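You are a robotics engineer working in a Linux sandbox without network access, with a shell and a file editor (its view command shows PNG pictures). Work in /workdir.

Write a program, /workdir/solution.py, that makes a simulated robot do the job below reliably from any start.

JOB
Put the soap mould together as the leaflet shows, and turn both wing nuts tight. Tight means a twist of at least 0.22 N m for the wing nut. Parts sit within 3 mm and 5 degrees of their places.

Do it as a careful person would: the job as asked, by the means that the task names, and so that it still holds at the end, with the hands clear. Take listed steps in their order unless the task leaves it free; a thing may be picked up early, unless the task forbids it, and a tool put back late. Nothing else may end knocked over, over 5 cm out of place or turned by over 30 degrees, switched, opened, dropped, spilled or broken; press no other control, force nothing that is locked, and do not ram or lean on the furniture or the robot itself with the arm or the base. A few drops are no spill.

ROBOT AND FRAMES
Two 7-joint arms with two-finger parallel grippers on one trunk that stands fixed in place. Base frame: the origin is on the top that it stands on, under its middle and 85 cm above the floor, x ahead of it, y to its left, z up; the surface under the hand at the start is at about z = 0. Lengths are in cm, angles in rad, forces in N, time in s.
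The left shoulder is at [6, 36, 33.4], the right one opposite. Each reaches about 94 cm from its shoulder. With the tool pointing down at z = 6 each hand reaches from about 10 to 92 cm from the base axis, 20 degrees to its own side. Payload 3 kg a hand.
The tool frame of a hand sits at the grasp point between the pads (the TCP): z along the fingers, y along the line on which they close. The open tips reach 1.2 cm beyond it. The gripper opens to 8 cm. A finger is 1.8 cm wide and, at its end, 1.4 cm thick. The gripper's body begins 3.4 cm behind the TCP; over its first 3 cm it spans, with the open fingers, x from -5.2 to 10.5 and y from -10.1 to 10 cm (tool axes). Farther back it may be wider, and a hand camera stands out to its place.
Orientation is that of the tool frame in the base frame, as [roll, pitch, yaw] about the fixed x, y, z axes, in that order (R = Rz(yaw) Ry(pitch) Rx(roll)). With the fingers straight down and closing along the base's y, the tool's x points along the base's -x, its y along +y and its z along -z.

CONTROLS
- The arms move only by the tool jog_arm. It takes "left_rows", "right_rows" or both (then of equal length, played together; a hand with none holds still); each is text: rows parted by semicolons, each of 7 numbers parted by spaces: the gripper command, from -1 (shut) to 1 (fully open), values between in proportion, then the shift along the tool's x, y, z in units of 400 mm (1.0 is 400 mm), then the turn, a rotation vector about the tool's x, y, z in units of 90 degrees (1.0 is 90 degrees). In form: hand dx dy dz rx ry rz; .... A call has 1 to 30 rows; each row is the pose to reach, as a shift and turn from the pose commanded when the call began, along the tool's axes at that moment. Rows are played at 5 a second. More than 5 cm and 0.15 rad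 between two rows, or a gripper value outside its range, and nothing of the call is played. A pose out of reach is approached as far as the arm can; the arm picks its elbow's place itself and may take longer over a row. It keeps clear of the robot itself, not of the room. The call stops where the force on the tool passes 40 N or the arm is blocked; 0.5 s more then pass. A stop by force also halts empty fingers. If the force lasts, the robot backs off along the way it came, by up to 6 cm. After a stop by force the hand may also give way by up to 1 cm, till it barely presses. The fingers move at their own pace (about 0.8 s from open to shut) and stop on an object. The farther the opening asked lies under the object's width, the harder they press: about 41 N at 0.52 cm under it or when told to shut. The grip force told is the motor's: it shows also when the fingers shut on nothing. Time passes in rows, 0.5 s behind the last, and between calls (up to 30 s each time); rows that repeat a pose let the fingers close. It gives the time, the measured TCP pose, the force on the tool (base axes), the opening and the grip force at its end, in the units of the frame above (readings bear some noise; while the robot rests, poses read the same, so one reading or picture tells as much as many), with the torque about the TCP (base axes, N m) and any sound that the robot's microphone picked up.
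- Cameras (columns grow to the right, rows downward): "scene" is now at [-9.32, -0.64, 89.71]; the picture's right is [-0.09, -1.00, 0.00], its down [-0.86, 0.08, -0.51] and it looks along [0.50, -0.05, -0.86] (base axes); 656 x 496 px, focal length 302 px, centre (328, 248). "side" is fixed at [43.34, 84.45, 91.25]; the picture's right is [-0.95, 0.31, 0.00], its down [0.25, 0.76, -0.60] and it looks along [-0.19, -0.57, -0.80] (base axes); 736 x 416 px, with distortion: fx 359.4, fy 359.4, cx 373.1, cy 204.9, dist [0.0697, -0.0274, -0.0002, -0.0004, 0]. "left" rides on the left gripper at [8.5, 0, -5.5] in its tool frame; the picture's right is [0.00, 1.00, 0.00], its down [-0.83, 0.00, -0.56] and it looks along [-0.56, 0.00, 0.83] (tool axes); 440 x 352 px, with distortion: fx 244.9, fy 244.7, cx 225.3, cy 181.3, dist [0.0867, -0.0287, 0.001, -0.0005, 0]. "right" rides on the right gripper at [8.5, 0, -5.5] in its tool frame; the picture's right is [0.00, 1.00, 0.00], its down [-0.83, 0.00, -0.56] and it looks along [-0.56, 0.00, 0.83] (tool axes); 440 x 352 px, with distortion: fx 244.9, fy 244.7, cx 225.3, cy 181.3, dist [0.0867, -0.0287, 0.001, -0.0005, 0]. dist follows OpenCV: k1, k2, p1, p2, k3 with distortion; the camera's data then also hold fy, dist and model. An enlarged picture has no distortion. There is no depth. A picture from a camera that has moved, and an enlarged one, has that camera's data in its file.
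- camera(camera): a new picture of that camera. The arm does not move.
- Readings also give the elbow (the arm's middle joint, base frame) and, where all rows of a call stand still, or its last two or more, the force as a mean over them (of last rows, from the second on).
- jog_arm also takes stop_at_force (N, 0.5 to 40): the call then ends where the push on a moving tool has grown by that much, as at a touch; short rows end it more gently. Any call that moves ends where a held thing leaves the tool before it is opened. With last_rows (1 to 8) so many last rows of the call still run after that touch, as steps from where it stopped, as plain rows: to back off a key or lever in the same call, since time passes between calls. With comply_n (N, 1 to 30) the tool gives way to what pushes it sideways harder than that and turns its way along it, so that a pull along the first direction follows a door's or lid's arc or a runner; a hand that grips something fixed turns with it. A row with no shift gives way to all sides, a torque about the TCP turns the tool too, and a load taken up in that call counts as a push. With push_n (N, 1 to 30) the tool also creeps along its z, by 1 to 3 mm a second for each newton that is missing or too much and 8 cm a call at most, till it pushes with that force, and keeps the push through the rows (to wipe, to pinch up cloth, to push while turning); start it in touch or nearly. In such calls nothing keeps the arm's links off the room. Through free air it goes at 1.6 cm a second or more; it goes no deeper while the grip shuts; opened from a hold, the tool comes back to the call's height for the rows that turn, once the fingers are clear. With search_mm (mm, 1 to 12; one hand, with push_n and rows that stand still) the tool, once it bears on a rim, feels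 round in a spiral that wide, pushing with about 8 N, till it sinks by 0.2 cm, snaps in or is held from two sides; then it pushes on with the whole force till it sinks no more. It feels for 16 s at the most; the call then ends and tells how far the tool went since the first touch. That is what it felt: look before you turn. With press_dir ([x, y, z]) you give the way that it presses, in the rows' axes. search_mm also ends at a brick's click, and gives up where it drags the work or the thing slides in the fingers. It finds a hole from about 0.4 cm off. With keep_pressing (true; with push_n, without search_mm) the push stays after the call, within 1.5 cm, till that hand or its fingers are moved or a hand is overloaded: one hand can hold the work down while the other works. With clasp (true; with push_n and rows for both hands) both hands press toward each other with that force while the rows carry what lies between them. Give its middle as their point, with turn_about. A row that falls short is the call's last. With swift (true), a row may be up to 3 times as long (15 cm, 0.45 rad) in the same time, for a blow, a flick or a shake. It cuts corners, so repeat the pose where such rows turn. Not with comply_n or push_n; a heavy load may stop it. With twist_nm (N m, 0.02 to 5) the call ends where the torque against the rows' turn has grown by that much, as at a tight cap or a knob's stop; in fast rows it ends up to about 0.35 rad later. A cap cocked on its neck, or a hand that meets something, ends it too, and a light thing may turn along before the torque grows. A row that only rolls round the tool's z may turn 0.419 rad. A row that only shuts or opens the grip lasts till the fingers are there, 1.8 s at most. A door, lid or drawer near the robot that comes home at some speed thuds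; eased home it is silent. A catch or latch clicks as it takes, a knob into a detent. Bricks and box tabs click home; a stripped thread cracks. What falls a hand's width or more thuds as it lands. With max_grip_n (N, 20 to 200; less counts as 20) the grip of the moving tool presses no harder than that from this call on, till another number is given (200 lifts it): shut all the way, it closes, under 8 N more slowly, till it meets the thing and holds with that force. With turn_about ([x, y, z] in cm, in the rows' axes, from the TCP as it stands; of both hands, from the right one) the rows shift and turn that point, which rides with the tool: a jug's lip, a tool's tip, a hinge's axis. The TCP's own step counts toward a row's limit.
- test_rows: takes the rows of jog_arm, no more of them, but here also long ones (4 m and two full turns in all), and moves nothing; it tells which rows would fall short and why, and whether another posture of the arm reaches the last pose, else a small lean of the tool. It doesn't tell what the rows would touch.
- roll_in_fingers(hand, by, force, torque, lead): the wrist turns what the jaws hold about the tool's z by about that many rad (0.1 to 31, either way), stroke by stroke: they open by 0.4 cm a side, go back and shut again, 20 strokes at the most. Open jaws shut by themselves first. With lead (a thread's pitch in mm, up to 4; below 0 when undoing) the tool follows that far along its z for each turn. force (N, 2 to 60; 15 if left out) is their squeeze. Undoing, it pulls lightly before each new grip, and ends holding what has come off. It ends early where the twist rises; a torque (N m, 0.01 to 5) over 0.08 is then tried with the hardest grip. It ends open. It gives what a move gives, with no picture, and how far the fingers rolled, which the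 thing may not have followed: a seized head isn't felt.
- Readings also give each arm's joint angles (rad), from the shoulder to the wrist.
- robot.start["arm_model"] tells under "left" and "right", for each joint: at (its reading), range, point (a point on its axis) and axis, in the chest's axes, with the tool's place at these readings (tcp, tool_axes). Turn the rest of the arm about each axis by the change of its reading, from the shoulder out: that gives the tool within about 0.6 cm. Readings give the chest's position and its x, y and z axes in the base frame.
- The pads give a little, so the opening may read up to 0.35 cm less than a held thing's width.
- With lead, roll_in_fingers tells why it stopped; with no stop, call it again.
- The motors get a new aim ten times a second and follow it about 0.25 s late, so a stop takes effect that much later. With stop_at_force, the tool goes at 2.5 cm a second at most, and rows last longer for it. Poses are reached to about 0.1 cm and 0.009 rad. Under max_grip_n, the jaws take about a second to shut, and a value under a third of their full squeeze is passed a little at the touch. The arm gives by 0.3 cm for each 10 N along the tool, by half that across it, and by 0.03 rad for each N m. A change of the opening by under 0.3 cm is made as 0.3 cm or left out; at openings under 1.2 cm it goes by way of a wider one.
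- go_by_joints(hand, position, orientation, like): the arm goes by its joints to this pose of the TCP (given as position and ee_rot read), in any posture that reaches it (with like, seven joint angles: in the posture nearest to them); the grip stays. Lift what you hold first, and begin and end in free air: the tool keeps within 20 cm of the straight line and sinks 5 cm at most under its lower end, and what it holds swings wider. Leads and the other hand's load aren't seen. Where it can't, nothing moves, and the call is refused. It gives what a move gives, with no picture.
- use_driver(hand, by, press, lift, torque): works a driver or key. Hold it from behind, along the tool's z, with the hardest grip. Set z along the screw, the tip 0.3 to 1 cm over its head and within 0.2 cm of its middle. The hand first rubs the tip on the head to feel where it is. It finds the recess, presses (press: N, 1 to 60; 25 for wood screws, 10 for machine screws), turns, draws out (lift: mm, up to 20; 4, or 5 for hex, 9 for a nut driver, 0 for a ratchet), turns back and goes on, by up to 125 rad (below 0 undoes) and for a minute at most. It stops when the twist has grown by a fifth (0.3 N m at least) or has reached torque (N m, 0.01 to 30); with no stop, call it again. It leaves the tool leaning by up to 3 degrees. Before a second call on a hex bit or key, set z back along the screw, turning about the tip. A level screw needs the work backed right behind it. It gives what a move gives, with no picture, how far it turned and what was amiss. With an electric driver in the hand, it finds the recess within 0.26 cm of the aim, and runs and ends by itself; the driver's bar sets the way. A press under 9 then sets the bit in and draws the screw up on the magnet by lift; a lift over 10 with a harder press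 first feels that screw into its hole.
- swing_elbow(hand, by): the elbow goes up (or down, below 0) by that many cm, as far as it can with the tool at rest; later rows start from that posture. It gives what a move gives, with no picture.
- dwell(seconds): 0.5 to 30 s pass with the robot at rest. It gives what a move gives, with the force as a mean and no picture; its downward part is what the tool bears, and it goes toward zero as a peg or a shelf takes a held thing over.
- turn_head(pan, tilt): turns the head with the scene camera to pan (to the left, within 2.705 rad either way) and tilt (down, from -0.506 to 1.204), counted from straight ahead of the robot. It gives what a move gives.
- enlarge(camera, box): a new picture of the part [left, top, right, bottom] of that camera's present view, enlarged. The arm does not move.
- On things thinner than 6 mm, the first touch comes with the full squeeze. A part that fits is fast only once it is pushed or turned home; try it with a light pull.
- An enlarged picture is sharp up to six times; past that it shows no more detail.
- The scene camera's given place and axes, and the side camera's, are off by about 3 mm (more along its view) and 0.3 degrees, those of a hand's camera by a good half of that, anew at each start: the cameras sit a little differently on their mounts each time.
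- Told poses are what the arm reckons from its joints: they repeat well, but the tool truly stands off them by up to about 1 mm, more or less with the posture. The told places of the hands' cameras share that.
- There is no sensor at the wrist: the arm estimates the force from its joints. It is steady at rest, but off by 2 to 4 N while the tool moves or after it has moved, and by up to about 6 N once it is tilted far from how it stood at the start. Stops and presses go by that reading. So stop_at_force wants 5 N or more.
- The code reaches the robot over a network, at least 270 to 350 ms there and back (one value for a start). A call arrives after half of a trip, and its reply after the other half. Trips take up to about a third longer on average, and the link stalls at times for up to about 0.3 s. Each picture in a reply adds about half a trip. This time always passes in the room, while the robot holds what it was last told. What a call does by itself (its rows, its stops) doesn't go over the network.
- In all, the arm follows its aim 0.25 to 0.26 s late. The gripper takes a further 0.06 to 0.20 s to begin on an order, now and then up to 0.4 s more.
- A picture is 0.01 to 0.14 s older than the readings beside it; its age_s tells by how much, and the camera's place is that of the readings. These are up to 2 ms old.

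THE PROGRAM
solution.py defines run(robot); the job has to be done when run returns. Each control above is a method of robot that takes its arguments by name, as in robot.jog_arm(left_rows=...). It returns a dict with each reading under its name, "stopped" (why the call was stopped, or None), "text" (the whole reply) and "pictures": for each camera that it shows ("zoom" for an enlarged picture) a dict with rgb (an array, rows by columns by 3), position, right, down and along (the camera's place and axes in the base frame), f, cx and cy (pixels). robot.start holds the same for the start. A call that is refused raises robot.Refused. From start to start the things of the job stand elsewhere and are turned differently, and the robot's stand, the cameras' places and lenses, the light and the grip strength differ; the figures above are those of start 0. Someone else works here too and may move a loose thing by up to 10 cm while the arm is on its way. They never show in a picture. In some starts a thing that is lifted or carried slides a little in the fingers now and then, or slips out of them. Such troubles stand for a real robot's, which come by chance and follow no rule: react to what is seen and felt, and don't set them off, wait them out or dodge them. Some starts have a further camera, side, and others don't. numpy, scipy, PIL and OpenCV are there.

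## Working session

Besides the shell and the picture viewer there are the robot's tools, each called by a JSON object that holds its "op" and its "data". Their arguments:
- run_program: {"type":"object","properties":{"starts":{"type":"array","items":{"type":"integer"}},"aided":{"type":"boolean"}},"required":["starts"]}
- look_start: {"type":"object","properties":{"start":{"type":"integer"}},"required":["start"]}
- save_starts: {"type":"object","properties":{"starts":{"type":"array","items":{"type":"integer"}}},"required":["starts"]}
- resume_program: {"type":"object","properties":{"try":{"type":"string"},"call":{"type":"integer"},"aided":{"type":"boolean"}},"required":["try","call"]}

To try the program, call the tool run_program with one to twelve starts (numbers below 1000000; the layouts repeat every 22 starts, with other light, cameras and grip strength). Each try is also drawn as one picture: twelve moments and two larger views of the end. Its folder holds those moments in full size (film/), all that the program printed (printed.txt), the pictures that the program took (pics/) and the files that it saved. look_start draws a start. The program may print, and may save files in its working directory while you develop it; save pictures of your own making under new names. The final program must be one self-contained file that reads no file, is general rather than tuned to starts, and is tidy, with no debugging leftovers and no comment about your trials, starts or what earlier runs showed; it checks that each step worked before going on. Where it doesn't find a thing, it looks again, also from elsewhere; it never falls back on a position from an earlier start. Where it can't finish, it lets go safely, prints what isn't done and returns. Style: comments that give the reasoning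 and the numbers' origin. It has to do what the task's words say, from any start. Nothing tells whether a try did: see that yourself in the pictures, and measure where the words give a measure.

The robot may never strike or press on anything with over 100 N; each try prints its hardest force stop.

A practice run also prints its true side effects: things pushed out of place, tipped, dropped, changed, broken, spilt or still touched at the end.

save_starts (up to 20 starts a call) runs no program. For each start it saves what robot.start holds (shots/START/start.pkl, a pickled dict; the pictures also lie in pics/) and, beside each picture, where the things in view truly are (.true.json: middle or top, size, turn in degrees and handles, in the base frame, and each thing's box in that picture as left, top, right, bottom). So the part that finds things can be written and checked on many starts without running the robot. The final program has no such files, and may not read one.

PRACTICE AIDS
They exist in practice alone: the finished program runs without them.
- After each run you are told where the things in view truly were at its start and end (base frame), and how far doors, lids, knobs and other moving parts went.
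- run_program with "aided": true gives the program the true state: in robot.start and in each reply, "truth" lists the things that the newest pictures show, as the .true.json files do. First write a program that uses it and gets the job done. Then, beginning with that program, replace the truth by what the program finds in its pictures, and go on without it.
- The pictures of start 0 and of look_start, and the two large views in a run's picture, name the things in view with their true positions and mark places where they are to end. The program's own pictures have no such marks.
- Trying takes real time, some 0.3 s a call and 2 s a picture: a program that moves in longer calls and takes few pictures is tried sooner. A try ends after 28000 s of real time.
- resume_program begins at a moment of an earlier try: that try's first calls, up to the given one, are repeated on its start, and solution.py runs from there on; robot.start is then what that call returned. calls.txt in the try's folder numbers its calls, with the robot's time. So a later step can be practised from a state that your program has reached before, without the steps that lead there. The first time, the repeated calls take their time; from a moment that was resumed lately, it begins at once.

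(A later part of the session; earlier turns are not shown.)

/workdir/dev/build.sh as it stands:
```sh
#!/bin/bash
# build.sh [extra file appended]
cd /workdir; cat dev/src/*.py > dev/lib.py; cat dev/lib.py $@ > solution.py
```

{"op": "run_program", "data": {"starts": [197,3,14,30], "aided": true}}

```text
start 197: the program ran to its end; ended at 195 s after 116 calls; force stops 0; side effects: none; picture: runs/057_start197/film.png
truly, at the start (base frame, cm): mould side middle [28.3, 23.8, 3.7], turned 0.0 degrees; mould side middle [28.3, 16.0, 3.7], turned 0.0 degrees; long divider middle [28.3, 19.9, 3.7], turned 0.0 degrees; mould end middle [30.3, -18.7, 3.4], turned 0.0 degrees; mould end middle [30.3, -22.0, 3.4], turned 0.0 degrees; cross divider middle [30.3, -24.9, 3.4], turned 0.0 degrees; cross divider middle [30.3, -27.6, 3.4], turned 0.0 degrees; cross divider middle [30.3, -30.3, 3.4], turned 0.0 degrees; clamp block middle [18.1, 8.2, 3.6], turned -90.0 degrees; clamp block middle [16.0, -24.1, 3.6], turned 142.0 degrees; wing nut middle [16.6, -9.1, 1.7], turned -27.0 degrees; wing nut middle [18.9, -18.1, 1.7], turned -168.0 degrees; sprayer pump handle middle [58.0, 2.0, 24.1], slid to 0.0 (shut 0.0, open 9.0); sprayer trigger button middle [58.0, -3.8, 21.0], slid to -0.0 (shut 0.0, open 0.4); sprayer vent button middle [61.4, 2.0, 19.0], slid to -0.0 (shut 0.0, open 0.4); shutter crank middle [65.1, -28.0, 38.4], turned to 0.0 degrees (shut 0.0, open 360.0)
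truly, at the end (base frame, cm): mould side middle [25.9, -1.8, 4.6], turned -90.0 degrees; mould side middle [37.5, -1.9, 4.6], turned -90.0 degrees; long divider middle [31.6, -1.8, 4.6], turned 90.0 degrees; mould end middle [30.3, -18.7, 3.4], turned 0.0 degrees; mould end middle [30.3, -22.0, 3.4], turned 0.0 degrees; cross divider middle [30.3, -24.9, 3.4], turned 0.0 degrees; cross divider middle [30.3, -27.6, 3.4], turned 0.0 degrees; cross divider middle [30.3, -30.3, 3.4], turned 0.0 degrees; clamp block middle [18.1, 8.1, 3.6], turned -90.0 degrees; clamp block middle [16.0, -24.1, 3.6], turned 142.0 degrees; wing nut middle [16.8, -9.2, 1.7], turned -27.0 degrees; wing nut middle [19.2, -18.0, 1.7], turned -168.0 degrees; detergent pump middle [59.0, 73.0, 22.9], slid to -0.0 (shut 0.0, open 1.3); hand-crank washer lid middle [47.8, 100.0, 24.0], turned to -0.0 degrees (shut 0.0, open 100.0); water pitcher middle [23.6, 74.0, 8.5], turned -125.0 degrees; softener pump middle [59.0, 59.0, 22.9], slid to -0.0 (shut 0.0, open 1.3)
truly, parts that move: sprayer pump handle slides from 0 (shut) to 90 (open) mm: 0 at the start, 0 to 0 on the way, 0 at the end; sprayer trigger button slides from 0 (shut) to 4 (open) mm: -0 at the start, -0 to -0 on the way, -0 at the end; sprayer vent button slides from 0 (shut) to 4 (open) mm: -0 at the start, -0 to -0 on the way, -0 at the end; shutter crank turns from 0 (shut) to 360 (open) degrees: 0 at the start, 0 to 0 on the way, 0 at the end; stain spray trigger turns from 0 (shut) to 18 (open) degrees: -0 at the start, -0 to -0 on the way, -0 at the end; soap flaker crank turns from 0 (shut) to 360 (open) degrees: 0 at the start, 0 to 0 on the way, 0 at the end; grater drum turns from 0 (shut) to 360 (open) degrees: 0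 at the start, 0 to 0 on the way, 0 at the end; softener pump slides from 0 (shut) to 13 (open) mm: -0 at the start, -0 to -0 on the way, -0 at the end
The mould is together and both wing nuts are tight.
calls 116 t 194.6 cpu 15 MB 296

start 3: the program ran to its end; ended at 193 s after 117 calls; force stops 0; side effects: none; picture: runs/057_start3/film.png
truly, at the start (base frame, cm): mould side middle [33.3, 28.8, 3.7], turned 0.0 degrees; mould side middle [33.3, 21.0, 3.7], turned 0.0 degrees; long divider middle [33.3, 24.9, 3.7], turned 0.0 degrees; mould end middle [35.3, -13.7, 3.4], turned 0.0 degrees; mould end middle [35.3, -17.0, 3.4], turned 0.0 degrees; cross divider middle [35.3, -19.9, 3.4], turned 0.0 degrees; cross divider middle [35.3, -22.6, 3.4], turned 0.0 degrees; cross divider middle [35.3, -25.3, 3.4], turned 0.0 degrees; clamp block middle [16.0, -10.0, 2.5], turned 177.0 degrees; clamp block middle [24.6, -4.7, 3.6], turned -75.0 degrees; wing nut middle [22.6, -25.7, 1.7], turned -27.0 degrees; wing nut middle [21.5, -14.7, 1.7], turned 22.0 degrees; stain spray trigger middle [50.3, 20.3, 18.3], turned to -0.0 degrees (shut 0.0, open 18.0); sprayer pump handle middle [63.0, 7.0, 24.1], slid to 0.0 (shut 0.0, open 9.0); sprayer trigger button middle [63.0, 1.2, 21.0], slid to -0.0 (shut 0.0, open 0.4); grater drum middle [38.0, -38.0, 13.5], turned to 0.0 degrees (shut 0.0, open 360.0)
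truly, at the end (base frame, cm): mould side middle [30.9, 3.1, 4.6], turned 90.0 degrees; mould side middle [42.5, 3.2, 4.6], turned -90.0 degrees; long divider middle [36.7, 3.3, 4.6], turned 90.0 degrees; mould end middle [35.3, -13.7, 3.4], turned 0.0 degrees; mould end middle [35.3, -17.0, 3.4], turned 0.0 degrees; cross divider middle [35.3, -19.9, 3.4], turned 0.0 degrees; cross divider middle [35.3, -22.6, 3.4], turned 0.0 degrees; cross divider middle [35.3, -25.3, 3.4], turned 0.0 degrees; clamp block middle [16.0, -10.0, 2.5], turned 177.0 degrees; clamp block middle [24.6, -4.7, 3.6], turned -75.0 degrees; wing nut middle [22.8, -25.8, 1.7], turned -27.0 degrees; wing nut middle [21.7, -14.7, 1.7], turned 22.0 degrees; water pitcher middle [28.6, 79.0, 8.5], turned -125.0 degrees; detergent pump middle [64.1, 78.0, 22.9], slid to -0.0 (shut 0.0, open 1.3); softener pump middle [64.0, 64.0, 22.9], slid to -0.0 (shut 0.0, open 1.3); hand-crank washer lid middle [52.8, 105.0, 24.0], turned to -0.0 degrees (shut 0.0, open 100.0)
truly, parts that move: stain spray trigger turns from 0 (shut) to 18 (open) degrees: -0 at the start, -0 to -0 on the way, -0 at the end; sprayer pump handle slides from 0 (shut) to 90 (open) mm: 0 at the start, 0 to 0 on the way, 0 at the end; sprayer trigger button slides from 0 (shut) to 4 (open) mm: -0 at the start, -0 to -0 on the way, -0 at the end; grater drum turns from 0 (shut) to 360 (open) degrees: 0 at the start, 0 to 0 on the way, 0 at the end; shutter crank turns from 0 (shut) to 360 (open) degrees: 0 at the start, 0 to 0 on the way, 0 at the end; soap flaker crank turns from 0 (shut) to 360 (open) degrees: 0 at the start, 0 to 0 on the way, 0 at the end; flake drawer slides from 0 (shut) to 80 (open) mm: 0 at the start,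 0 to 0 on the way, 0 at the end; softener pump slides from 0 (shut) to 13 (open) mm: -0 at the start, -0 to -0 on the way, -0 at the end
The mould is together and both wing nuts are tight.
calls 117 t 193.1 cpu 15 MB 298

start 14: the program ran to its end; ended at 191 s after 116 calls; force stops 0; side effects: none; picture: runs/057_start14/film.png
truly, at the start (base frame, cm): mould side middle [33.3, 23.8, 3.7], turned 0.0 degrees; mould side middle [33.3, 16.0, 3.7], turned 0.0 degrees; long divider middle [33.3, 19.9, 3.7], turned 0.0 degrees; mould end middle [35.3, -18.7, 3.4], turned 0.0 degrees; mould end middle [35.3, -22.0, 3.4], turned 0.0 degrees; cross divider middle [35.3, -24.9, 3.4], turned 0.0 degrees; cross divider middle [35.3, -27.6, 3.4], turned 0.0 degrees; cross divider middle [35.3, -30.3, 3.4], turned 0.0 degrees; clamp block middle [23.1, 8.2, 3.6], turned -90.0 degrees; clamp block middle [23.1, 0.2, 3.6], turned -90.0 degrees; wing nut middle [18.7, -18.7, 0.8], turned -68.0 degrees; wing nut middle [24.1, -22.8, 1.7], turned -124.0 degrees; stain spray trigger middle [50.3, 15.3, 18.3], turned to -0.0 degrees (shut 0.0, open 18.0); sprayer pump handle middle [63.0, 2.0, 24.1], slid to 0.0 (shut 0.0, open 9.0); shutter crank middle [70.1, -28.0, 38.4], turned to 0.0 degrees (shut 0.0, open 360.0); stain spray middle [53.5, 15.8, 11.8], turned -170.0 degrees
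truly, at the end (base frame, cm): mould side middle [31.0, -1.8, 4.6], turned 90.0 degrees; mould side middle [42.5, -1.8, 4.6], turned -90.0 degrees; long divider middle [36.8, -1.9, 4.6], turned 90.0 degrees; mould end middle [35.3, -18.7, 3.4], turned 0.0 degrees; mould end middle [35.3, -22.0, 3.4], turned 0.0 degrees; cross divider middle [35.3, -24.9, 3.4], turned 0.0 degrees; cross divider middle [35.3, -27.6, 3.4], turned 0.0 degrees; cross divider middle [35.3, -30.3, 3.4], turned 0.0 degrees; clamp block middle [23.1, 8.1, 3.6], turned -90.0 degrees; clamp block middle [23.1, 0.1, 3.6], turned -90.0 degrees; wing nut middle [18.7, -18.7, 0.8], turned -68.0 degrees; wing nut middle [24.2, -22.6, 1.7], turned -124.0 degrees; water pitcher middle [28.6, 74.0, 8.5], turned -125.0 degrees; hand-crank washer lid middle [52.8, 100.0, 24.0], turned to -0.0 degrees (shut 0.0, open 100.0); detergent pump middle [64.0, 73.0, 22.9], slid to -0.0 (shut 0.0, open 1.3); softener pump middle [64.0, 59.0, 22.9], slid to -0.0 (shut 0.0, open 1.3)
truly, parts that move: stain spray trigger turns from 0 (shut) to 18 (open) degrees: -0 at the start, -0 to -0 on the way, -0 at the end; sprayer pump handle slides from 0 (shut) to 90 (open) mm: 0 at the start, 0 to 0 on the way, 0 at the end; shutter crank turns from 0 (shut) to 360 (open) degrees: 0 at the start, 0 to 0 on the way, 0 at the end; grater drum turns from 0 (shut) to 360 (open) degrees: 0 at the start, 0 to 0 on the way, 0 at the end; sprayer trigger button slides from 0 (shut) to 4 (open) mm: -0 at the start, -0 to -0 on the way, -0 at the end; soap flaker crank turns from 0 (shut) to 360 (open) degrees: 0 at the start, 0 to 0 on the way, 0 at the end; flake drawer slides from 0 (shut) to 80 (open) mm: 0 at the start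, 0 to 0 on the way, 0 at the end; softener pump slides from 0 (shut) to 13 (open) mm: -0 at the start, -0 to -0 on the way, -0 at the end
The mould is together and both wing nuts are tight.
calls 116 t 191.1 cpu 15 MB 297

start 30: the program ran to its end; ended at 210 s after 122 calls; force stops 0; side effects: none; picture: runs/057_start30/film.png
truly, at the start (base frame, cm): mould side middle [33.3, 28.8, 3.7], turned 0.0 degrees; mould side middle [33.3, 21.0, 3.7], turned 0.0 degrees; long divider middle [33.3, 24.9, 3.7], turned 0.0 degrees; mould end middle [35.3, -13.7, 3.4], turned 0.0 degrees; mould end middle [35.3, -17.0, 3.4], turned 0.0 degrees; cross divider middle [35.3, -19.9, 3.4], turned 0.0 degrees; cross divider middle [35.3, -22.6, 3.4], turned 0.0 degrees; cross divider middle [35.3, -25.3, 3.4], turned 0.0 degrees; clamp block middle [20.7, -16.9, 3.6], turned 175.0 degrees; clamp block middle [23.1, 5.2, 3.6], turned -90.0 degrees; wing nut middle [23.1, -3.0, 2.0], turned -90.0 degrees; wing nut middle [22.0, -25.0, 1.7], turned 78.0 degrees; stain spray trigger middle [50.3, 20.3, 18.3], turned to -0.0 degrees (shut 0.0, open 18.0); stain spray middle [53.5, 20.8, 11.8], turned -170.0 degrees; sprayer pump handle middle [63.0, 7.0, 24.1], slid to 0.0 (shut 0.0, open 9.0); grater drum middle [38.0, -38.0, 13.5], turned to 0.0 degrees (shut 0.0, open 360.0)
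truly, at the end (base frame, cm): mould side middle [26.9, 3.4, 2.5], turned 90.0 degrees; mould side middle [42.5, 3.3, 4.6], turned -90.0 degrees; long divider middle [33.3, 24.9, 3.7], turned 0.0 degrees; mould end middle [35.3, -13.7, 3.4], turned 0.0 degrees; mould end middle [35.3, -17.0, 3.4], turned 0.0 degrees; cross divider middle [35.3, -19.9, 3.4], turned 0.0 degrees; cross divider middle [35.3, -22.6, 3.4], turned 0.0 degrees; cross divider middle [35.3, -25.3, 3.4], turned 0.0 degrees; clamp block middle [20.7, -16.9, 3.6], turned 175.0 degrees; clamp block middle [23.1, 5.2, 3.6], turned -90.0 degrees; wing nut middle [23.1, -3.0, 2.0], turned -90.0 degrees; wing nut middle [22.0, -25.3, 1.7], turned 78.0 degrees; water pitcher middle [28.6, 79.0, 8.5], turned -125.0 degrees; detergent pump middle [64.0, 78.0, 22.9], slid to -0.0 (shut 0.0, open 1.3); softener pump middle [64.0, 64.0, 22.9], slid to -0.0 (shut 0.0, open 1.3); hand-crank washer lid middle [52.8, 105.0, 24.0], turned to -0.0 degrees (shut 0.0, open 100.0)
truly, parts that move: stain spray trigger turns from 0 (shut) to 18 (open) degrees: -0 at the start, -0 to -0 on the way, -0 at the end; sprayer pump handle slides from 0 (shut) to 90 (open) mm: 0 at the start, 0 to 0 on the way, 0 at the end; grater drum turns from 0 (shut) to 360 (open) degrees: 0 at the start, 0 to 0 on the way, 0 at the end; sprayer trigger button slides from 0 (shut) to 4 (open) mm: -0 at the start, -0 to -0 on the way, -0 at the end; soap flaker crank turns from 0 (shut) to 360 (open) degrees: 0 at the start, 0 to 0 on the way, 0 at the end; flake drawer slides from 0 (shut) to 80 (open) mm: 0 at the start, 0 to 0 on the way, 0 at the end; hand-crank washer lid turns from 0 (shut) to 100 (open) degrees: -0 at the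 start, -0 to -0 on the way, -0 at the end; detergent pump slides from 0 (shut) to 13 (open) mm: -0 at the start, -0 to -0 on the way, -0 at the end
Not done: the side is not in. Steps left: side, long divider.
calls 122 t 209.7 cpu 25 MB 296
```

```bash
cd /workdir && for s in 197 3 14 30; do echo "== $s"; grep -E "FORCED|IN_PLACE|SETBACK|recognise ->|take |plan_" runs/057_start$s/log.txt | cut -c1-230; done
```

```text
== 197
  18   34.7 recognise -> 0.76 [-13.63   9.25   0.92] r[ 0.2 -0.1 90. ] 0.9s
  22   41.4 recognise -> 0.71 [-16.25 -21.88   0.92] r[ -0.1   0.1 -38.5] 0.9s
  26   47.5 recognise -> 0.73 [-14.68  -6.48   1.62] r[ 88.3  -0.3 -26.4] 0.8s
  31   58.4 recognise -> 0.70 [-12.51 -17.32   1.69] r[  91.    -0.7 -168.2] 0.7s
  41   79.6   take right side c0.7 at[-2.1   0.    4.65] w1.20 tilt 0->0 from [-3.31 17.62  1.2 ] r[ 0.   0.  -0.2] to [5.8 0.  2.1] r[  0.   0. -90.]
  60  108.6     FORCED 0.3 0.6030721771138081
  64  113.7       IN_PLACE side True [-0.01 -0.03 -0.16 -0.78 -0.28 -0.29] TRUTH [] seat [37.45 -1.68  4.57]
  64  113.7   take right side c1.6 at[-6.4   0.    4.65] w1.20 tilt 0->0 from [-3.29 25.47  1.2 ] r[ 0.   0.  -0.2] to [-5.8  0.   2.1] r[  0.   0. -90.]
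  83  143.2     FORCED -0.2 0.4099255152067114
  87  148.9       IN_PLACE side True [-0.01 -0.   -0.13 -1.52 -0.04 -0.01] TRUTH [] seat [25.85 -1.72  4.57]
  87  148.9   take right long divider c1.5 at[-2.1   0.    4.65] w0.40 tilt 0->0 from [-3.3  21.55  1.2 ] r[ 0.   0.  -0.2] to [0.  0.  2.1] r[ 0.  0. 90.]
 106  177.1     FORCED -0.2 1.152829717451283
 110  182.2       IN_PLACE long divider True [-0.02  0.09 -0.01  0.57  0.07  0.11] TRUTH [] seat [31.65 -1.7   4.57]
== 3
  18   34.1 recognise -> 0.76 [-18.03 -13.39   1.86] r[ 171.8  -89.7 -175.2] 0.9s
  22   40.4 recognise -> 0.67 [-11.93  -8.46   0.94] r[  0.2   0.  104.6] 0.9s
  26   47.9 recognise -> 0.73 [-15.64 -17.03   1.63] r[90.6 -1.3 23. ] 0.8s
  31   57.7 recognise -> 0.72 [-13.61 -28.04   1.63] r[ 88.5  -0.2 -26.5] 0.8s
  42   79.5   take right side c0.5 at[-2.1   0.    4.65] w1.20 tilt 0->0 from [-3.43 17.84  1.2 ] r[0.  0.  0.1] to [5.8 0.  2.1] r[  0.   0. -90.]
  61  108.4     FORCED -0.3 0.2801984391396717
  65  114.1       IN_PLACE side True [-0.01 -0.02  0.1  -0.94 -0.01  0.06] TRUTH [] seat [42.57  3.12  4.54]
  65  114.1   take right side c1.1 at[-2.1   0.    4.65] w1.20 tilt 0->0 from [-3.44 25.69  1.2 ] r[0.  0.  0.1] to [-5.8  0.   2.1] r[ 0.  0. 90.]
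  84  142.2     FORCED -0.2 0.04069497056202476
  88  147.3       IN_PLACE side True [-0.08 -0.07 -0.11  0.63  0.05  0.01] TRUTH [] seat [30.97  3.13  4.54]
  88  147.3   take right long divider c1.0 at[-2.1   0.    4.65] w0.40 tilt 0->0 from [-3.44 21.77  1.2 ] r[0.  0.  0.1] to [-0.   0.   2.1] r[ 0.  0. 90.]
 107  176.0     FORCED 0.2 0.5440625738196321
 111  181.7       IN_PLACE long divider True [ 0.09 -0.04 -0.06  0.58  0.11 -0.59] TRUTH [] seat [36.77  3.13  4.54]
== 14
  18   32.0 recognise -> 0.73 [-13.61   1.24   0.88] r[ 0.1 -0.2 89.9] 0.9s
  22   37.9 recognise -> 0.76 [-13.63   9.26   0.88] r[ 0.3 -0.2 90. ] 0.8s
  26   46.0 recognise -> 0.74 [-11.71 -21.74   1.58] r[  90.7    0.3 -123.9] 0.8s
  30   53.6 recognise -> 0.74 [-17.17 -16.71   1.23] r[124.7  -0.3 -67.5] 0.8s
  41   76.1   take right side c0.6 at[-2.1   0.    4.65] w1.20 tilt 0->0 from [-3.27 17.62  1.2 ] r[ 0.   0.  -0.3] to [5.8 0.  2.1] r[  0.   0. -90.]
  60  105.3     FORCED 0.3 0.13824583109118205
  64  110.3       IN_PLACE side True [-0.05 -0.03 -0.19 -0.92 -0.18  0.06] TRUTH [] seat [42.44 -1.71  4.57]
  64  110.3   take right side c1.4 at[-2.1   0.    4.65] w1.20 tilt 0->0 from [-3.23 25.47  1.2 ] r[ 0.   0.  -0.3] to [-5.8 -0.   2.1] r[ 0.  0. 90.]
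  83  139.4     FORCED 0.2 0.23929330792214287
  87  145.3       IN_PLACE side True [ 0.05 -0.05 -0.11  1.42 -0.02  0.01] TRUTH [] seat [30.84 -1.74  4.57]
  87  145.3   take right long divider c1.2 at[-2.1   0.    4.65] w0.40 tilt 0->0 from [-3.25 21.55  1.2 ] r[ 0.   0.  -0.3] to [-0.   0.   2.1] r[ 0.  0. 90.]
 106  174.0     FORCED -0.3 0.012970861038552606
 110  179.1       IN_PLACE long divider True [-0.11  0.    0.01  0.53  0.34  0.03] TRUTH [] seat [36.64 -1.73  4.57]
== 30
  18   33.9 recognise -> 0.76 [-13.63   1.23   0.9 ] r[ 0.2 -0.1 90.1] 0.9s
  22   40.7 recognise -> 0.73 [-16.67 -19.95   0.91] r[-0.   0.1 -5.2] 0.8s
  26   49.5 recognise -> 0.75 [-15.7  -27.98   1.65] r[88.   0.9 77.8] 0.8s
  30   56.2 recognise -> 0.73 [-13.67  -6.26   0.92] r[ 1.6  1.5 89.9] 0.8s
  39   75.2   take right side c0.5 at[-2.1   0.    4.65] w1.20 tilt 0->0 from [-3.55 17.54  1.19] r[0.  0.  0.1] to [ 5.8 -0.   2.1] r[  0.   0. -90.]
  58  104.9     FORCED -0.3 0.3390282267868834
  62  110.6       IN_PLACE side True [-0.01 -0.07  0.13 -1.16  0.15  0.03] TRUTH [] seat [42.52  3.36  4.59]
  62  110.6   take right side c1.1 at[-2.1   0.    4.65] w1.20 tilt 0->0 from [-3.57 25.39  1.19] r[0.  0.  0.1] to [-5.8 -0.   2.1] r[ 0.  0. 90.]
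  81  138.9     FORCED 0.5 0.6195881805095951
  85  144.1 recover SETBACK the side does not stand in its seat
  89  149.4   recognise -> 0.32 [-6.78  0.3   4.95] r[126.2  -1.4 -88.6] 1.0s
  93  154.8   recognise -> 0.00 [-5.71  1.47  4.15] r[148.9   1.9 -86.8] 0.7s
 104  176.6   recognise -> 0.00 [-7.98 -0.85  5.75] r[149.5   6.3  84.1] 0.8s
 108  182.8   recognise -> 0.68 [-7.66 -0.04  3.63] r[116.1   0.1 -89.8] 0.8s
 108  182.8   plan_drag -> NONE 0.0s
 112  189.5   recognise -> 0.69 [-7.68 -0.02  3.62] r[116.1   0.2 -89.9] 0.8s
 112  189.5 recover SETBACK no hand gets at the side
 112  189.5   plan_drag -> NONE 0.0s
 116  196.2   recognise -> 0.69 [-7.66 -0.06  3.6 ] r[116.1   0.1 -89.8] 0.8s
 116  196.2 recover SETBACK no hand gets at the side
 116  196.2   plan_drag -> NONE 0.0s
 120  203.1   recognise -> 0.69 [-7.67 -0.03  3.62] r[116.1   0.1 -89.8] 0.8s
 120  203.1 recover SETBACK no hand gets at the side
```

```bash
cd /workdir && dev/build.sh && awk 'length>120' solution.py | wc -l && python -m pyflakes solution.py 2>&1 | head; cp solution.py dev/solution_058.py; rm -rf dev/src_bak_058; cp -r dev/src dev/src_bak_058
```

```text
0
python3.13: No module named pyflakes
```

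{"op": "run_program", "data": {"starts": [205,206,207,208,209,210,219,224]}}

```text
start 205: the program ran to its end; ended at 1874 s after 962 calls; force stops 1, the hardest at 40 N; side effects: none; picture: runs/058_start205/film.png
truly, at the start (base frame, cm): mould side middle [33.3, 23.8, 3.7], turned 0.0 degrees; mould side middle [33.3, 16.0, 3.7], turned 0.0 degrees; long divider middle [33.3, 19.9, 3.7], turned 0.0 degrees; mould end middle [35.3, -18.7, 3.4], turned 0.0 degrees; mould end middle [24.5, -29.7, 3.1], turned 94.0 degrees; cross divider middle [35.3, -24.9, 3.4], turned 0.0 degrees; cross divider middle [35.3, -27.6, 3.4], turned 0.0 degrees; cross divider middle [35.3, -30.3, 3.4], turned 0.0 degrees; clamp block middle [23.1, 8.2, 3.6], turned -90.0 degrees; clamp block middle [16.5, -24.8, 1.3], turned 100.0 degrees; wing nut middle [23.1, -8.0, 2.0], turned -90.0 degrees; wing nut middle [24.2, -17.2, 1.7], turned -136.0 degrees; sprayer pump handle middle [63.0, 2.0, 24.1], slid to 0.0 (shut 0.0, open 9.0); sprayer trigger button middle [63.0, -3.8, 21.0], slid to -0.0 (shut 0.0, open 0.4); stain spray trigger middle [50.3, 15.3, 18.3], turned to -0.0 degrees (shut 0.0, open 18.0); grater drum middle [38.0, -43.0, 13.5], turned to 0.0 degrees (shut 0.0, open 360.0)
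truly, at the end (base frame, cm): mould side middle [30.8, -1.7, 4.6], turned 90.0 degrees; mould side middle [42.4, -1.7, 4.6], turned -90.0 degrees; long divider middle [36.6, -1.7, 4.6], turned 90.0 degrees; mould end middle [36.6, -10.5, 4.9], turned 180.0 degrees; mould end middle [36.6, 7.1, 4.9], turned 180.0 degrees; cross divider middle [36.6, -1.7, 4.9], turned 0.0 degrees; cross divider middle [36.6, 2.5, 4.9], turned 0.0 degrees; cross divider middle [36.7, -6.0, 4.9], turned 180.0 degrees; clamp block middle [36.6, 9.0, 5.4], turned 90.0 degrees; clamp block middle [36.5, -12.5, 5.4], turned -90.0 degrees; wing nut middle [36.7, 9.7, 9.1], turned -106.0 degrees; wing nut middle [36.6, -13.1, 9.1], turned -46.0 degrees; water pitcher middle [28.6, 74.0, 8.5], turned -125.0 degrees; detergent pump middle [64.0, 73.0, 22.9], slid to -0.0 (shut 0.0, open 1.3)
truly, parts that move: sprayer pump handle slides from 0 (shut) to 90 (open) mm: 0 at the start, 0 to 0 on the way, 0 at the end; sprayer trigger button slides from 0 (shut) to 4 (open) mm: -0 at the start, -0 to -0 on the way, -0 at the end; stain spray trigger turns from 0 (shut) to 18 (open) degrees: -0 at the start, -0 to -0 on the way, -0 at the end; grater drum turns from 0 (shut) to 360 (open) degrees: 0 at the start, 0 to 0 on the way, 0 at the end; soap flaker crank turns from 0 (shut) to 360 (open) degrees: 0 at the start, 0 to 0 on the way, 0 at the end; flake drawer slides from 0 (shut) to 80 (open) mm: 0 at the start, 0 to 0 on the way, 0 at the end; hand-crank washer lid turns from 0 (shut) to 100 (open) degrees: -0 at the start, -0 to -0 on the way, -0 at the end; detergent pump slides from 0 (shut) to 13 (open) mm: -0 at the start, -0 to -0 on the way, -0 at the end
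Setback: the left arm was stopped on its way: stopped (left hand): the held thing left the tool; the commanded pose is now the measured one
Setback: the end is no longer where it was
Setback: the end stops 17 mm over its seat
Setback: the end is no longer where it was
Setback: the end is no longer where it was
Setback: the end stops 6 mm over its seat
Setback: the end is no longer where it was
Setback: the end stops 16 mm over its seat
Setback: the wing nut is no longer where it was
The mould is together and both wing nuts are tight.

start 206: the program ran to its end; ended at 937 s after 496 calls; force stops 0; side effects: none; picture: runs/058_start206/film.png
truly, at the start (base frame, cm): mould side middle [33.3, 28.8, 3.7], turned 0.0 degrees; mould side middle [33.3, 21.0, 3.7], turned 0.0 degrees; long divider middle [33.3, 24.9, 3.7], turned 0.0 degrees; mould end middle [35.3, -13.7, 3.4], turned 0.0 degrees; mould end middle [35.3, -17.0, 3.4], turned 0.0 degrees; cross divider middle [35.3, -19.9, 3.4], turned 0.0 degrees; cross divider middle [35.3, -22.6, 3.4], turned 0.0 degrees; cross divider middle [35.3, -25.3, 3.4], turned 0.0 degrees; clamp block middle [20.7, -16.9, 3.6], turned 175.0 degrees; clamp block middle [23.1, 5.2, 3.6], turned -90.0 degrees; wing nut middle [23.1, -3.0, 2.0], turned -90.0 degrees; wing nut middle [22.0, -25.0, 1.7], turned 78.0 degrees; stain spray trigger middle [50.3, 20.3, 18.3], turned to -0.0 degrees (shut 0.0, open 18.0); stain spray middle [53.5, 20.8, 11.8], turned -170.0 degrees; sprayer trigger button middle [63.0, 1.2, 21.0], slid to -0.0 (shut 0.0, open 0.4); pressure sprayer middle [63.0, 6.3, 10.5], turned 90.0 degrees
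truly, at the end (base frame, cm): mould side middle [30.9, 3.2, 4.6], turned 90.0 degrees; mould side middle [42.5, 3.1, 4.6], turned -90.0 degrees; long divider middle [36.7, 3.2, 4.6], turned 90.0 degrees; mould end middle [36.7, 12.0, 4.9], turned 0.0 degrees; mould end middle [36.6, -5.6, 4.9], turned 0.0 degrees; cross divider middle [36.7, 3.2, 4.9], turned 0.0 degrees; cross divider middle [36.8, 7.3, 4.9], turned 0.0 degrees; cross divider middle [36.7, -1.1, 4.9], turned 179.0 degrees; clamp block middle [36.7, 14.0, 5.4], turned 90.0 degrees; clamp block middle [36.7, -7.6, 5.4], turned -91.0 degrees; wing nut middle [36.7, 14.6, 9.1], turned 36.0 degrees; wing nut middle [36.6, -8.2, 9.1], turned -78.0 degrees; water pitcher middle [28.6, 79.0, 8.5], turned -125.0 degrees; detergent pump middle [64.0, 78.0, 22.9], slid to -0.0 (shut 0.0, open 1.3); softener pump middle [64.0, 64.0, 22.9], slid to -0.0 (shut 0.0, open 1.3); hand-crank washer lid middle [52.8, 105.0, 24.0], turned to -0.0 degrees (shut 0.0, open 100.0)
truly, parts that move: stain spray trigger turns from 0 (shut) to 18 (open) degrees: -0 at the start, -0 to -0 on the way, -0 at the end; sprayer trigger button slides from 0 (shut) to 4 (open) mm: -0 at the start, -0 to -0 on the way, -0 at the end; grater drum turns from 0 (shut) to 360 (open) degrees: 0 at the start, 0 to 0 on the way, 0 at the end; soap flaker crank turns from 0 (shut) to 360 (open) degrees: 0 at the start, 0 to 0 on the way, 0 at the end; flake drawer slides from 0 (shut) to 80 (open) mm: 0 at the start, 0 to 0 on the way, 0 at the end; softener pump slides from 0 (shut) to 13 (open) mm: -0 at the start, -0 to -0 on the way, -0 at the end; detergent pump slides from 0 (shut) to 13 (open) mm: -0 at the start, -0 to -0 on the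 way, -0 at the end; hand-crank washer lid turns from 0 (shut) to 100 (open) degrees: -0 at the start, -0 to -0 on the way, -0 at the end
Setback: the wing nut is not in the fingers
The mould is together and both wing nuts are tight.

start 207: the program ran to its end; ended at 1174 s after 592 calls; force stops 0; side effects: none; picture: runs/058_start207/film.png
truly, at the start (base frame, cm): mould side middle [33.3, 23.8, 3.7], turned 0.0 degrees; mould side middle [33.3, 16.0, 3.7], turned 0.0 degrees; long divider middle [33.3, 19.9, 3.7], turned 0.0 degrees; mould end middle [29.6, -18.6, 3.3], turned 179.0 degrees; mould end middle [35.3, -22.0, 3.4], turned 0.0 degrees; cross divider middle [35.3, -24.9, 3.4], turned 0.0 degrees; cross divider middle [35.3, -27.6, 3.4], turned 0.0 degrees; cross divider middle [35.3, -30.3, 3.4], turned 0.0 degrees; clamp block middle [23.1, 8.1, 3.6], turned -90.0 degrees; clamp block middle [23.1, 0.1, 3.6], turned -90.0 degrees; wing nut middle [19.3, -14.3, 1.0], turned 84.0 degrees; wing nut middle [21.5, -29.5, 1.7], turned -59.0 degrees; sprayer pump handle middle [63.0, 2.0, 24.1], slid to 0.0 (shut 0.0, open 9.0); stain spray trigger middle [50.3, 15.3, 18.3], turned to -0.0 degrees (shut 0.0, open 18.0); sprayer trigger button middle [63.0, -3.8, 21.0], slid to -0.0 (shut 0.0, open 0.4); grater drum middle [38.0, -43.0, 13.5], turned to 0.0 degrees (shut 0.0, open 360.0)
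truly, at the end (base frame, cm): mould side middle [30.9, -1.9, 4.6], turned 89.0 degrees; mould side middle [42.5, -2.0, 4.6], turned -91.0 degrees; long divider middle [36.7, -1.9, 4.6], turned 90.0 degrees; mould end middle [36.8, 6.9, 4.9], turned 0.0 degrees; mould end middle [36.6, -10.8, 4.9], turned 0.0 degrees; cross divider middle [36.7, -2.0, 4.9], turned 0.0 degrees; cross divider middle [36.7, 2.2, 4.9], turned -1.0 degrees; cross divider middle [36.6, -6.2, 4.9], turned 180.0 degrees; clamp block middle [36.8, 8.9, 5.4], turned 89.0 degrees; clamp block middle [36.7, -12.6, 5.4], turned -91.0 degrees; wing nut middle [36.6, -13.3, 9.1], turned -152.0 degrees; wing nut middle [36.8, 9.5, 9.1], turned -89.0 degrees; water pitcher middle [28.6, 74.0, 8.5], turned -125.0 degrees; hand-crank washer lid middle [52.8, 100.0, 24.0], turned to -0.0 degrees (shut 0.0, open 100.0); detergent pump middle [64.0, 73.0, 22.9], slid to -0.0 (shut 0.0, open 1.3); softener pump middle [64.0, 59.0, 22.9], slid to -0.0 (shut 0.0, open 1.3)
truly, parts that move: sprayer pump handle slides from 0 (shut) to 90 (open) mm: 0 at the start, 0 to 0 on the way, 0 at the end; stain spray trigger turns from 0 (shut) to 18 (open) degrees: -0 at the start, -0 to -0 on the way, -0 at the end; sprayer trigger button slides from 0 (shut) to 4 (open) mm: -0 at the start, -0 to -0 on the way, -0 at the end; grater drum turns from 0 (shut) to 360 (open) degrees: 0 at the start, 0 to 0 on the way, 0 at the end; soap flaker crank turns from 0 (shut) to 360 (open) degrees: 0 at the start, 0 to 0 on the way, 0 at the end; flake drawer slides from 0 (shut) to 80 (open) mm: 0 at the start, 0 to 0 on the way, 0 at the end; softener pump slides from 0 (shut) to 13 (open) mm: -0 at the start, -0 to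 -0 on the way, -0 at the end; detergent pump slides from 0 (shut) to 13 (open) mm: -0 at the start, -0 to -0 on the way, -0 at the end
Setback: the wing nut is not in the fingers
Setback: the left arm was stopped on its way: stopped (left hand): the held thing left the tool; the commanded pose is now the measured one
The mould is together and both wing nuts are tight.

start 208: the program ran to its end; ended at 997 s after 521 calls; force stops 0; side effects: none; picture: runs/058_start208/film.png
truly, at the start (base frame, cm): mould side middle [33.3, 23.8, 3.7], turned 0.0 degrees; mould side middle [33.3, 16.0, 3.7], turned 0.0 degrees; long divider middle [33.3, 19.9, 3.7], turned 0.0 degrees; mould end middle [35.3, -18.7, 3.4], turned 0.0 degrees; mould end middle [35.3, -22.0, 3.4], turned 0.0 degrees; cross divider middle [35.3, -24.9, 3.4], turned 0.0 degrees; cross divider middle [35.3, -27.6, 3.4], turned 0.0 degrees; cross divider middle [35.3, -30.3, 3.4], turned 0.0 degrees; clamp block middle [23.1, 8.2, 3.6], turned -90.0 degrees; clamp block middle [19.8, -24.4, 3.6], turned 43.0 degrees; wing nut middle [23.1, -8.0, 2.0], turned -90.0 degrees; wing nut middle [20.4, -15.2, 1.7], turned 28.0 degrees; sprayer pump handle middle [63.0, 2.0, 24.1], slid to 0.0 (shut 0.0, open 9.0); sprayer trigger button middle [63.0, -3.8, 21.0], slid to -0.0 (shut 0.0, open 0.4); grater drum middle [38.0, -43.0, 13.5], turned to 0.0 degrees (shut 0.0, open 360.0); pressure sprayer middle [63.0, 1.3, 10.5], turned 90.0 degrees
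truly, at the end (base frame, cm): mould side middle [30.8, -1.8, 4.6], turned 90.0 degrees; mould side middle [42.5, -1.9, 4.6], turned -90.0 degrees; long divider middle [36.6, -1.9, 4.6], turned 90.0 degrees; mould end middle [36.7, 7.0, 4.9], turned 179.0 degrees; mould end middle [36.5, -10.7, 4.9], turned -1.0 degrees; cross divider middle [36.6, -1.9, 4.9], turned -1.0 degrees; cross divider middle [36.7, 2.3, 4.9], turned 0.0 degrees; cross divider middle [36.7, -6.1, 4.9], turned 180.0 degrees; clamp block middle [36.6, -12.6, 5.4], turned -91.0 degrees; clamp block middle [36.8, 8.9, 5.4], turned 89.0 degrees; wing nut middle [36.8, 9.6, 9.1], turned -82.0 degrees; wing nut middle [36.6, -13.2, 9.1], turned 149.0 degrees; water pitcher middle [28.6, 74.0, 8.5], turned -125.0 degrees; hand-crank washer lid middle [52.8, 100.0, 24.0], turned to -0.0 degrees (shut 0.0, open 100.0); detergent pump middle [64.0, 73.0, 22.9], slid to -0.0 (shut 0.0, open 1.3); softener pump middle [64.0, 59.0, 22.9], slid to -0.0 (shut 0.0, open 1.3)
truly, parts that move: sprayer pump handle slides from 0 (shut) to 90 (open) mm: 0 at the start, 0 to 0 on the way, 0 at the end; sprayer trigger button slides from 0 (shut) to 4 (open) mm: -0 at the start, -0 to -0 on the way, -0 at the end; grater drum turns from 0 (shut) to 360 (open) degrees: 0 at the start, 0 to 0 on the way, 0 at the end; stain spray trigger turns from 0 (shut) to 18 (open) degrees: -0 at the start, -0 to -0 on the way, -0 at the end; soap flaker crank turns from 0 (shut) to 360 (open) degrees: 0 at the start, 0 to 0 on the way, 0 at the end; flake drawer slides from 0 (shut) to 80 (open) mm: 0 at the start, 0 to 0 on the way, 0 at the end; softener pump slides from 0 (shut) to 13 (open) mm: -0 at the start, -0 to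 -0 on the way, -0 at the end; hand-crank washer lid turns from 0 (shut) to 100 (open) degrees: -0 at the start, -0 to -0 on the way, -0 at the end
The mould is together and both wing nuts are tight.

start 209: the program ran to its end; ended at 981 s after 513 calls; force stops 0; side effects: none; picture: runs/058_start209/film.png
truly, at the start (base frame, cm): mould side middle [33.3, 28.8, 3.7], turned 0.0 degrees; mould side middle [33.3, 21.0, 3.7], turned 0.0 degrees; long divider middle [33.3, 24.9, 3.7], turned 0.0 degrees; mould end middle [35.3, -13.7, 3.4], turned 0.0 degrees; mould end middle [35.3, -17.0, 3.4], turned 0.0 degrees; cross divider middle [35.3, -19.9, 3.4], turned 0.0 degrees; cross divider middle [35.3, -22.6, 3.4], turned 0.0 degrees; cross divider middle [35.3, -25.3, 3.4], turned 0.0 degrees; clamp block middle [23.1, 13.2, 3.6], turned -90.0 degrees; clamp block middle [23.1, 5.2, 3.6], turned -90.0 degrees; wing nut middle [23.5, -11.1, 1.7], turned -111.0 degrees; wing nut middle [21.9, -17.2, 1.7], turned 77.0 degrees; stain spray trigger middle [50.3, 20.3, 18.3], turned to -0.0 degrees (shut 0.0, open 18.0); stain spray middle [53.5, 20.8, 11.8], turned -170.0 degrees; shutter crank middle [70.1, -23.0, 38.4], turned to 0.0 degrees (shut 0.0, open 360.0); sprayer pump handle middle [63.0, 7.0, 24.1], slid to 0.0 (shut 0.0, open 9.0)
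truly, at the end (base frame, cm): mould side middle [30.8, 3.1, 4.6], turned 90.0 degrees; mould side middle [42.4, 3.0, 4.6], turned -90.0 degrees; long divider middle [36.6, 3.1, 4.6], turned 90.0 degrees; mould end middle [36.6, 11.9, 4.9], turned 0.0 degrees; mould end middle [36.5, -5.8, 4.9], turned 0.0 degrees; cross divider middle [36.6, 3.0, 4.9], turned 0.0 degrees; cross divider middle [36.6, 7.3, 4.9], turned 0.0 degrees; cross divider middle [36.5, -1.1, 4.9], turned 180.0 degrees; clamp block middle [36.6, 13.8, 5.4], turned 90.0 degrees; clamp block middle [36.6, -7.7, 5.4], turned -90.0 degrees; wing nut middle [36.6, -8.3, 9.1], turned 175.0 degrees; wing nut middle [36.7, 14.5, 9.1], turned 38.0 degrees; water pitcher middle [28.6, 79.0, 8.5], turned -125.0 degrees; soap mould leaflet middle [47.4, 52.8, 13.3], turned -90.0 degrees; scrubbing brush middle [27.0, 62.0, 1.9], turned -70.0 degrees
truly, parts that move: stain spray trigger turns from 0 (shut) to 18 (open) degrees: -0 at the start, -0 to -0 on the way, -0 at the end; shutter crank turns from 0 (shut) to 360 (open) degrees: 0 at the start, 0 to 0 on the way, 0 at the end; sprayer pump handle slides from 0 (shut) to 90 (open) mm: 0 at the start, 0 to 0 on the way, 0 at the end; sprayer trigger button slides from 0 (shut) to 4 (open) mm: -0 at the start, -0 to -0 on the way, -0 at the end; soap flaker crank turns from 0 (shut) to 360 (open) degrees: 0 at the start, 0 to 0 on the way, 0 at the end; flake drawer slides from 0 (shut) to 80 (open) mm: 0 at the start, 0 to 0 on the way, 0 at the end
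Setback: the wing nut is not in the fingers
The mould is together and both wing nuts are tight.

start 210: the program ran to its end; ended at 1073 s after 560 calls; force stops 0; side effects: none; picture: runs/058_start210/film.png
truly, at the start (base frame, cm): mould side middle [28.3, 23.8, 3.7], turned 0.0 degrees; mould side middle [28.3, 16.0, 3.7], turned 0.0 degrees; long divider middle [28.3, 19.9, 3.7], turned 0.0 degrees; mould end middle [19.5, -24.5, 3.1], turned 87.0 degrees; mould end middle [30.3, -22.0, 3.4], turned 0.0 degrees; cross divider middle [30.3, -24.9, 3.4], turned 0.0 degrees; cross divider middle [30.3, -27.6, 3.4], turned 0.0 degrees; cross divider middle [30.3, -30.3, 3.4], turned 0.0 degrees; clamp block middle [18.1, 8.2, 3.6], turned -90.0 degrees; clamp block middle [18.1, 0.2, 3.6], turned -90.0 degrees; wing nut middle [20.9, -12.6, 1.7], turned -71.0 degrees; wing nut middle [15.2, -13.4, 1.7], turned 158.0 degrees; sprayer pump handle middle [58.0, 2.0, 24.1], slid to 0.0 (shut 0.0, open 9.0); sprayer trigger button middle [58.0, -3.8, 21.0], slid to -0.0 (shut 0.0, open 0.4); stain spray trigger middle [45.3, 15.3, 18.3], turned to -0.0 degrees (shut 0.0, open 18.0); grater drum middle [33.0, -43.0, 13.5], turned to 0.0 degrees (shut 0.0, open 360.0)
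truly, at the end (base frame, cm): mould side middle [25.9, -1.9, 4.6], turned -91.0 degrees; mould side middle [37.5, -2.0, 4.6], turned -91.0 degrees; long divider middle [31.7, -1.9, 4.6], turned 90.0 degrees; mould end middle [31.6, -10.7, 4.9], turned 0.0 degrees; mould end middle [31.7, 6.9, 4.9], turned 180.0 degrees; cross divider middle [31.7, -1.9, 4.9], turned 0.0 degrees; cross divider middle [31.8, 2.2, 4.9], turned -1.0 degrees; cross divider middle [31.7, -6.1, 4.9], turned 179.0 degrees; clamp block middle [31.8, 8.8, 5.4], turned 89.0 degrees; clamp block middle [31.6, -12.6, 5.4], turned -91.0 degrees; wing nut middle [31.6, -13.3, 9.1], turned -49.0 degrees; wing nut middle [31.8, 9.5, 9.1], turned -4.0 degrees; detergent pump middle [59.0, 73.0, 22.9], slid to -0.0 (shut 0.0, open 1.3); hand-crank washer lid middle [47.8, 100.0, 24.0], turned to -0.0 degrees (shut 0.0, open 100.0); water pitcher middle [23.6, 74.0, 8.5], turned -125.0 degrees; softener pump middle [59.0, 59.0, 22.9], slid to -0.0 (shut 0.0, open 1.3)
truly, parts that move: sprayer pump handle slides from 0 (shut) to 90 (open) mm: 0 at the start, 0 to 0 on the way, 0 at the end; sprayer trigger button slides from 0 (shut) to 4 (open) mm: -0 at the start, -0 to -0 on the way, -0 at the end; stain spray trigger turns from 0 (shut) to 18 (open) degrees: -0 at the start, -0 to -0 on the way, -0 at the end; grater drum turns from 0 (shut) to 360 (open) degrees: 0 at the start, 0 to 0 on the way, 0 at the end; soap flaker crank turns from 0 (shut) to 360 (open) degrees: 0 at the start, 0 to 0 on the way, 0 at the end; softener pump slides from 0 (shut) to 13 (open) mm: -0 at the start, -0 to -0 on the way, -0 at the end; detergent pump slides from 0 (shut) to 13 (open) mm: -0 at the start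, -0 to -0 on the way, -0 at the end; hand-crank washer lid turns from 0 (shut) to 100 (open) degrees: -0 at the start, -0 to -0 on the way, -0 at the end
Setback: the wing nut is not in the fingers
The mould is together and both wing nuts are tight.

start 219: the program ran to its end; ended at 1177 s after 609 calls; force stops 0; side effects: none; picture: runs/058_start219/film.png
truly, at the start (base frame, cm): mould side middle [28.3, 23.8, 3.7], turned 0.0 degrees; mould side middle [28.3, 16.0, 3.7], turned 0.0 degrees; long divider middle [28.3, 19.9, 3.7], turned 0.0 degrees; mould end middle [30.3, -18.7, 3.4], turned 0.0 degrees; mould end middle [30.3, -22.0, 3.4], turned 0.0 degrees; cross divider middle [30.3, -24.9, 3.4], turned 0.0 degrees; cross divider middle [30.3, -27.6, 3.4], turned 0.0 degrees; cross divider middle [30.3, -30.3, 3.4], turned 0.0 degrees; clamp block middle [18.1, 8.2, 3.6], turned -90.0 degrees; clamp block middle [16.0, -24.1, 3.6], turned 142.0 degrees; wing nut middle [16.6, -9.1, 1.7], turned -27.0 degrees; wing nut middle [18.9, -18.1, 1.7], turned -168.0 degrees; sprayer pump handle middle [58.0, 2.0, 24.1], slid to 0.0 (shut 0.0, open 9.0); sprayer trigger button middle [58.0, -3.8, 21.0], slid to -0.0 (shut 0.0, open 0.4); stain spray trigger middle [45.3, 15.3, 18.3], turned to -0.0 degrees (shut 0.0, open 18.0); pressure sprayer middle [58.0, 1.3, 10.5], turned 90.0 degrees
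truly, at the end (base frame, cm): mould side middle [25.9, -1.9, 4.6], turned -91.0 degrees; mould side middle [37.5, -2.0, 4.6], turned -91.0 degrees; long divider middle [31.7, -1.9, 4.6], turned 90.0 degrees; mould end middle [31.8, 6.9, 4.9], turned 180.0 degrees; mould end middle [31.5, -10.7, 4.9], turned 0.0 degrees; cross divider middle [31.7, -1.9, 4.9], turned -1.0 degrees; cross divider middle [31.8, 2.3, 4.9], turned 0.0 degrees; cross divider middle [31.7, -6.2, 4.9], turned 179.0 degrees; clamp block middle [31.8, 9.0, 5.4], turned 90.0 degrees; clamp block middle [31.6, -12.7, 5.4], turned -90.0 degrees; wing nut middle [31.6, -13.3, 9.1], turned -48.0 degrees; wing nut middle [31.8, 9.5, 9.1], turned -90.0 degrees; detergent pump middle [59.0, 73.0, 22.9], slid to -0.0 (shut 0.0, open 1.3); water pitcher middle [23.6, 74.0, 8.5], turned -125.0 degrees; softener pump middle [59.0, 59.0, 22.9], slid to -0.0 (shut 0.0, open 1.3); grater drum middle [33.0, -43.0, 13.5], turned to 0.0 degrees (shut 0.0, open 360.0)
truly, parts that move: sprayer pump handle slides from 0 (shut) to 90 (open) mm: 0 at the start, 0 to 0 on the way, 0 at the end; sprayer trigger button slides from 0 (shut) to 4 (open) mm: -0 at the start, -0 to -0 on the way, -0 at the end; stain spray trigger turns from 0 (shut) to 18 (open) degrees: -0 at the start, -0 to -0 on the way, -0 at the end; grater drum turns from 0 (shut) to 360 (open) degrees: 0 at the start, 0 to 0 on the way, 0 at the end; soap flaker crank turns from 0 (shut) to 360 (open) degrees: 0 at the start, 0 to 0 on the way, 0 at the end; softener pump slides from 0 (shut) to 13 (open) mm: -0 at the start, -0 to -0 on the way, -0 at the end; detergent pump slides from 0 (shut) to 13 (open) mm: -0 at the start, -0 to -0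 on the way, -0 at the end; flake drawer slides from 0 (shut) to 80 (open) mm: 0 at the start, 0 to 0 on the way, 0 at the end
The mould is together and both wing nuts are tight.

start 224: the program ran to its end; ended at 1032 s after 549 calls; force stops 0; side effects: none; picture: runs/058_start224/film.png
truly, at the start (base frame, cm): mould side middle [28.3, 28.8, 3.7], turned 0.0 degrees; mould side middle [28.3, 21.0, 3.7], turned 0.0 degrees; long divider middle [28.3, 24.9, 3.7], turned 0.0 degrees; mould end middle [30.3, -13.7, 3.4], turned 0.0 degrees; mould end middle [30.3, -17.0, 3.4], turned 0.0 degrees; cross divider middle [30.3, -19.9, 3.4], turned 0.0 degrees; cross divider middle [30.3, -22.6, 3.4], turned 0.0 degrees; cross divider middle [30.3, -25.3, 3.4], turned 0.0 degrees; clamp block middle [18.1, 13.1, 3.6], turned -90.0 degrees; clamp block middle [18.4, -24.6, 3.6], turned -92.0 degrees; wing nut middle [16.2, -15.3, 1.7], turned 177.0 degrees; wing nut middle [17.6, -7.2, 1.7], turned -102.0 degrees; sprayer pump handle middle [58.0, 7.0, 24.1], slid to 0.0 (shut 0.0, open 9.0); sprayer trigger button middle [58.0, 1.2, 21.0], slid to -0.0 (shut 0.0, open 0.4); pressure sprayer middle [58.0, 6.3, 10.5], turned 90.0 degrees; stain spray trigger middle [45.3, 20.3, 18.3], turned to -0.0 degrees (shut 0.0, open 18.0)
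truly, at the end (base frame, cm): mould side middle [25.9, 3.1, 4.6], turned 90.0 degrees; mould side middle [37.5, 3.0, 4.6], turned -90.0 degrees; long divider middle [31.7, 3.1, 4.6], turned 90.0 degrees; mould end middle [31.7, 11.9, 4.9], turned 180.0 degrees; mould end middle [31.6, -5.8, 4.9], turned 0.0 degrees; cross divider middle [31.7, 3.1, 4.9], turned 0.0 degrees; cross divider middle [31.7, 7.3, 4.9], turned 180.0 degrees; cross divider middle [31.7, -1.2, 4.9], turned 180.0 degrees; clamp block middle [31.8, 13.8, 5.4], turned 90.0 degrees; clamp block middle [31.6, -7.7, 5.4], turned -90.0 degrees; wing nut middle [31.8, 14.5, 9.1], turned 8.0 degrees; wing nut middle [31.6, -8.3, 9.1], turned -58.0 degrees; detergent pump middle [59.1, 78.0, 22.9], slid to -0.0 (shut 0.0, open 1.3); softener pump middle [59.0, 64.0, 22.9], slid to -0.0 (shut 0.0, open 1.3); water pitcher middle [23.6, 79.0, 8.5], turned -125.0 degrees; hand-crank washer lid middle [47.8, 105.0, 24.0], turned to -0.0 degrees (shut 0.0, open 100.0)
truly, parts that move: sprayer pump handle slides from 0 (shut) to 90 (open) mm: 0 at the start, 0 to 0 on the way, 0 at the end; sprayer trigger button slides from 0 (shut) to 4 (open) mm: -0 at the start, -0 to -0 on the way, -0 at the end; stain spray trigger turns from 0 (shut) to 18 (open) degrees: -0 at the start, -0 to -0 on the way, -0 at the end; shutter crank turns from 0 (shut) to 360 (open) degrees: 0 at the start, 0 to 0 on the way, 0 at the end; soap flaker crank turns from 0 (shut) to 360 (open) degrees: 0 at the start, 0 to 0 on the way, 0 at the end; grater drum turns from 0 (shut) to 360 (open) degrees: 0 at the start, 0 to 0 on the way, 0 at the end; flake drawer slides from 0 (shut) to 80 (open) mm: 0 at the start, 0 to 0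 on the way, 0 at the end; softener pump slides from 0 (shut) to 13 (open) mm: -0 at the start, -0 to -0 on the way, -0 at the end
The mould is together and both wing nuts are tight.
```

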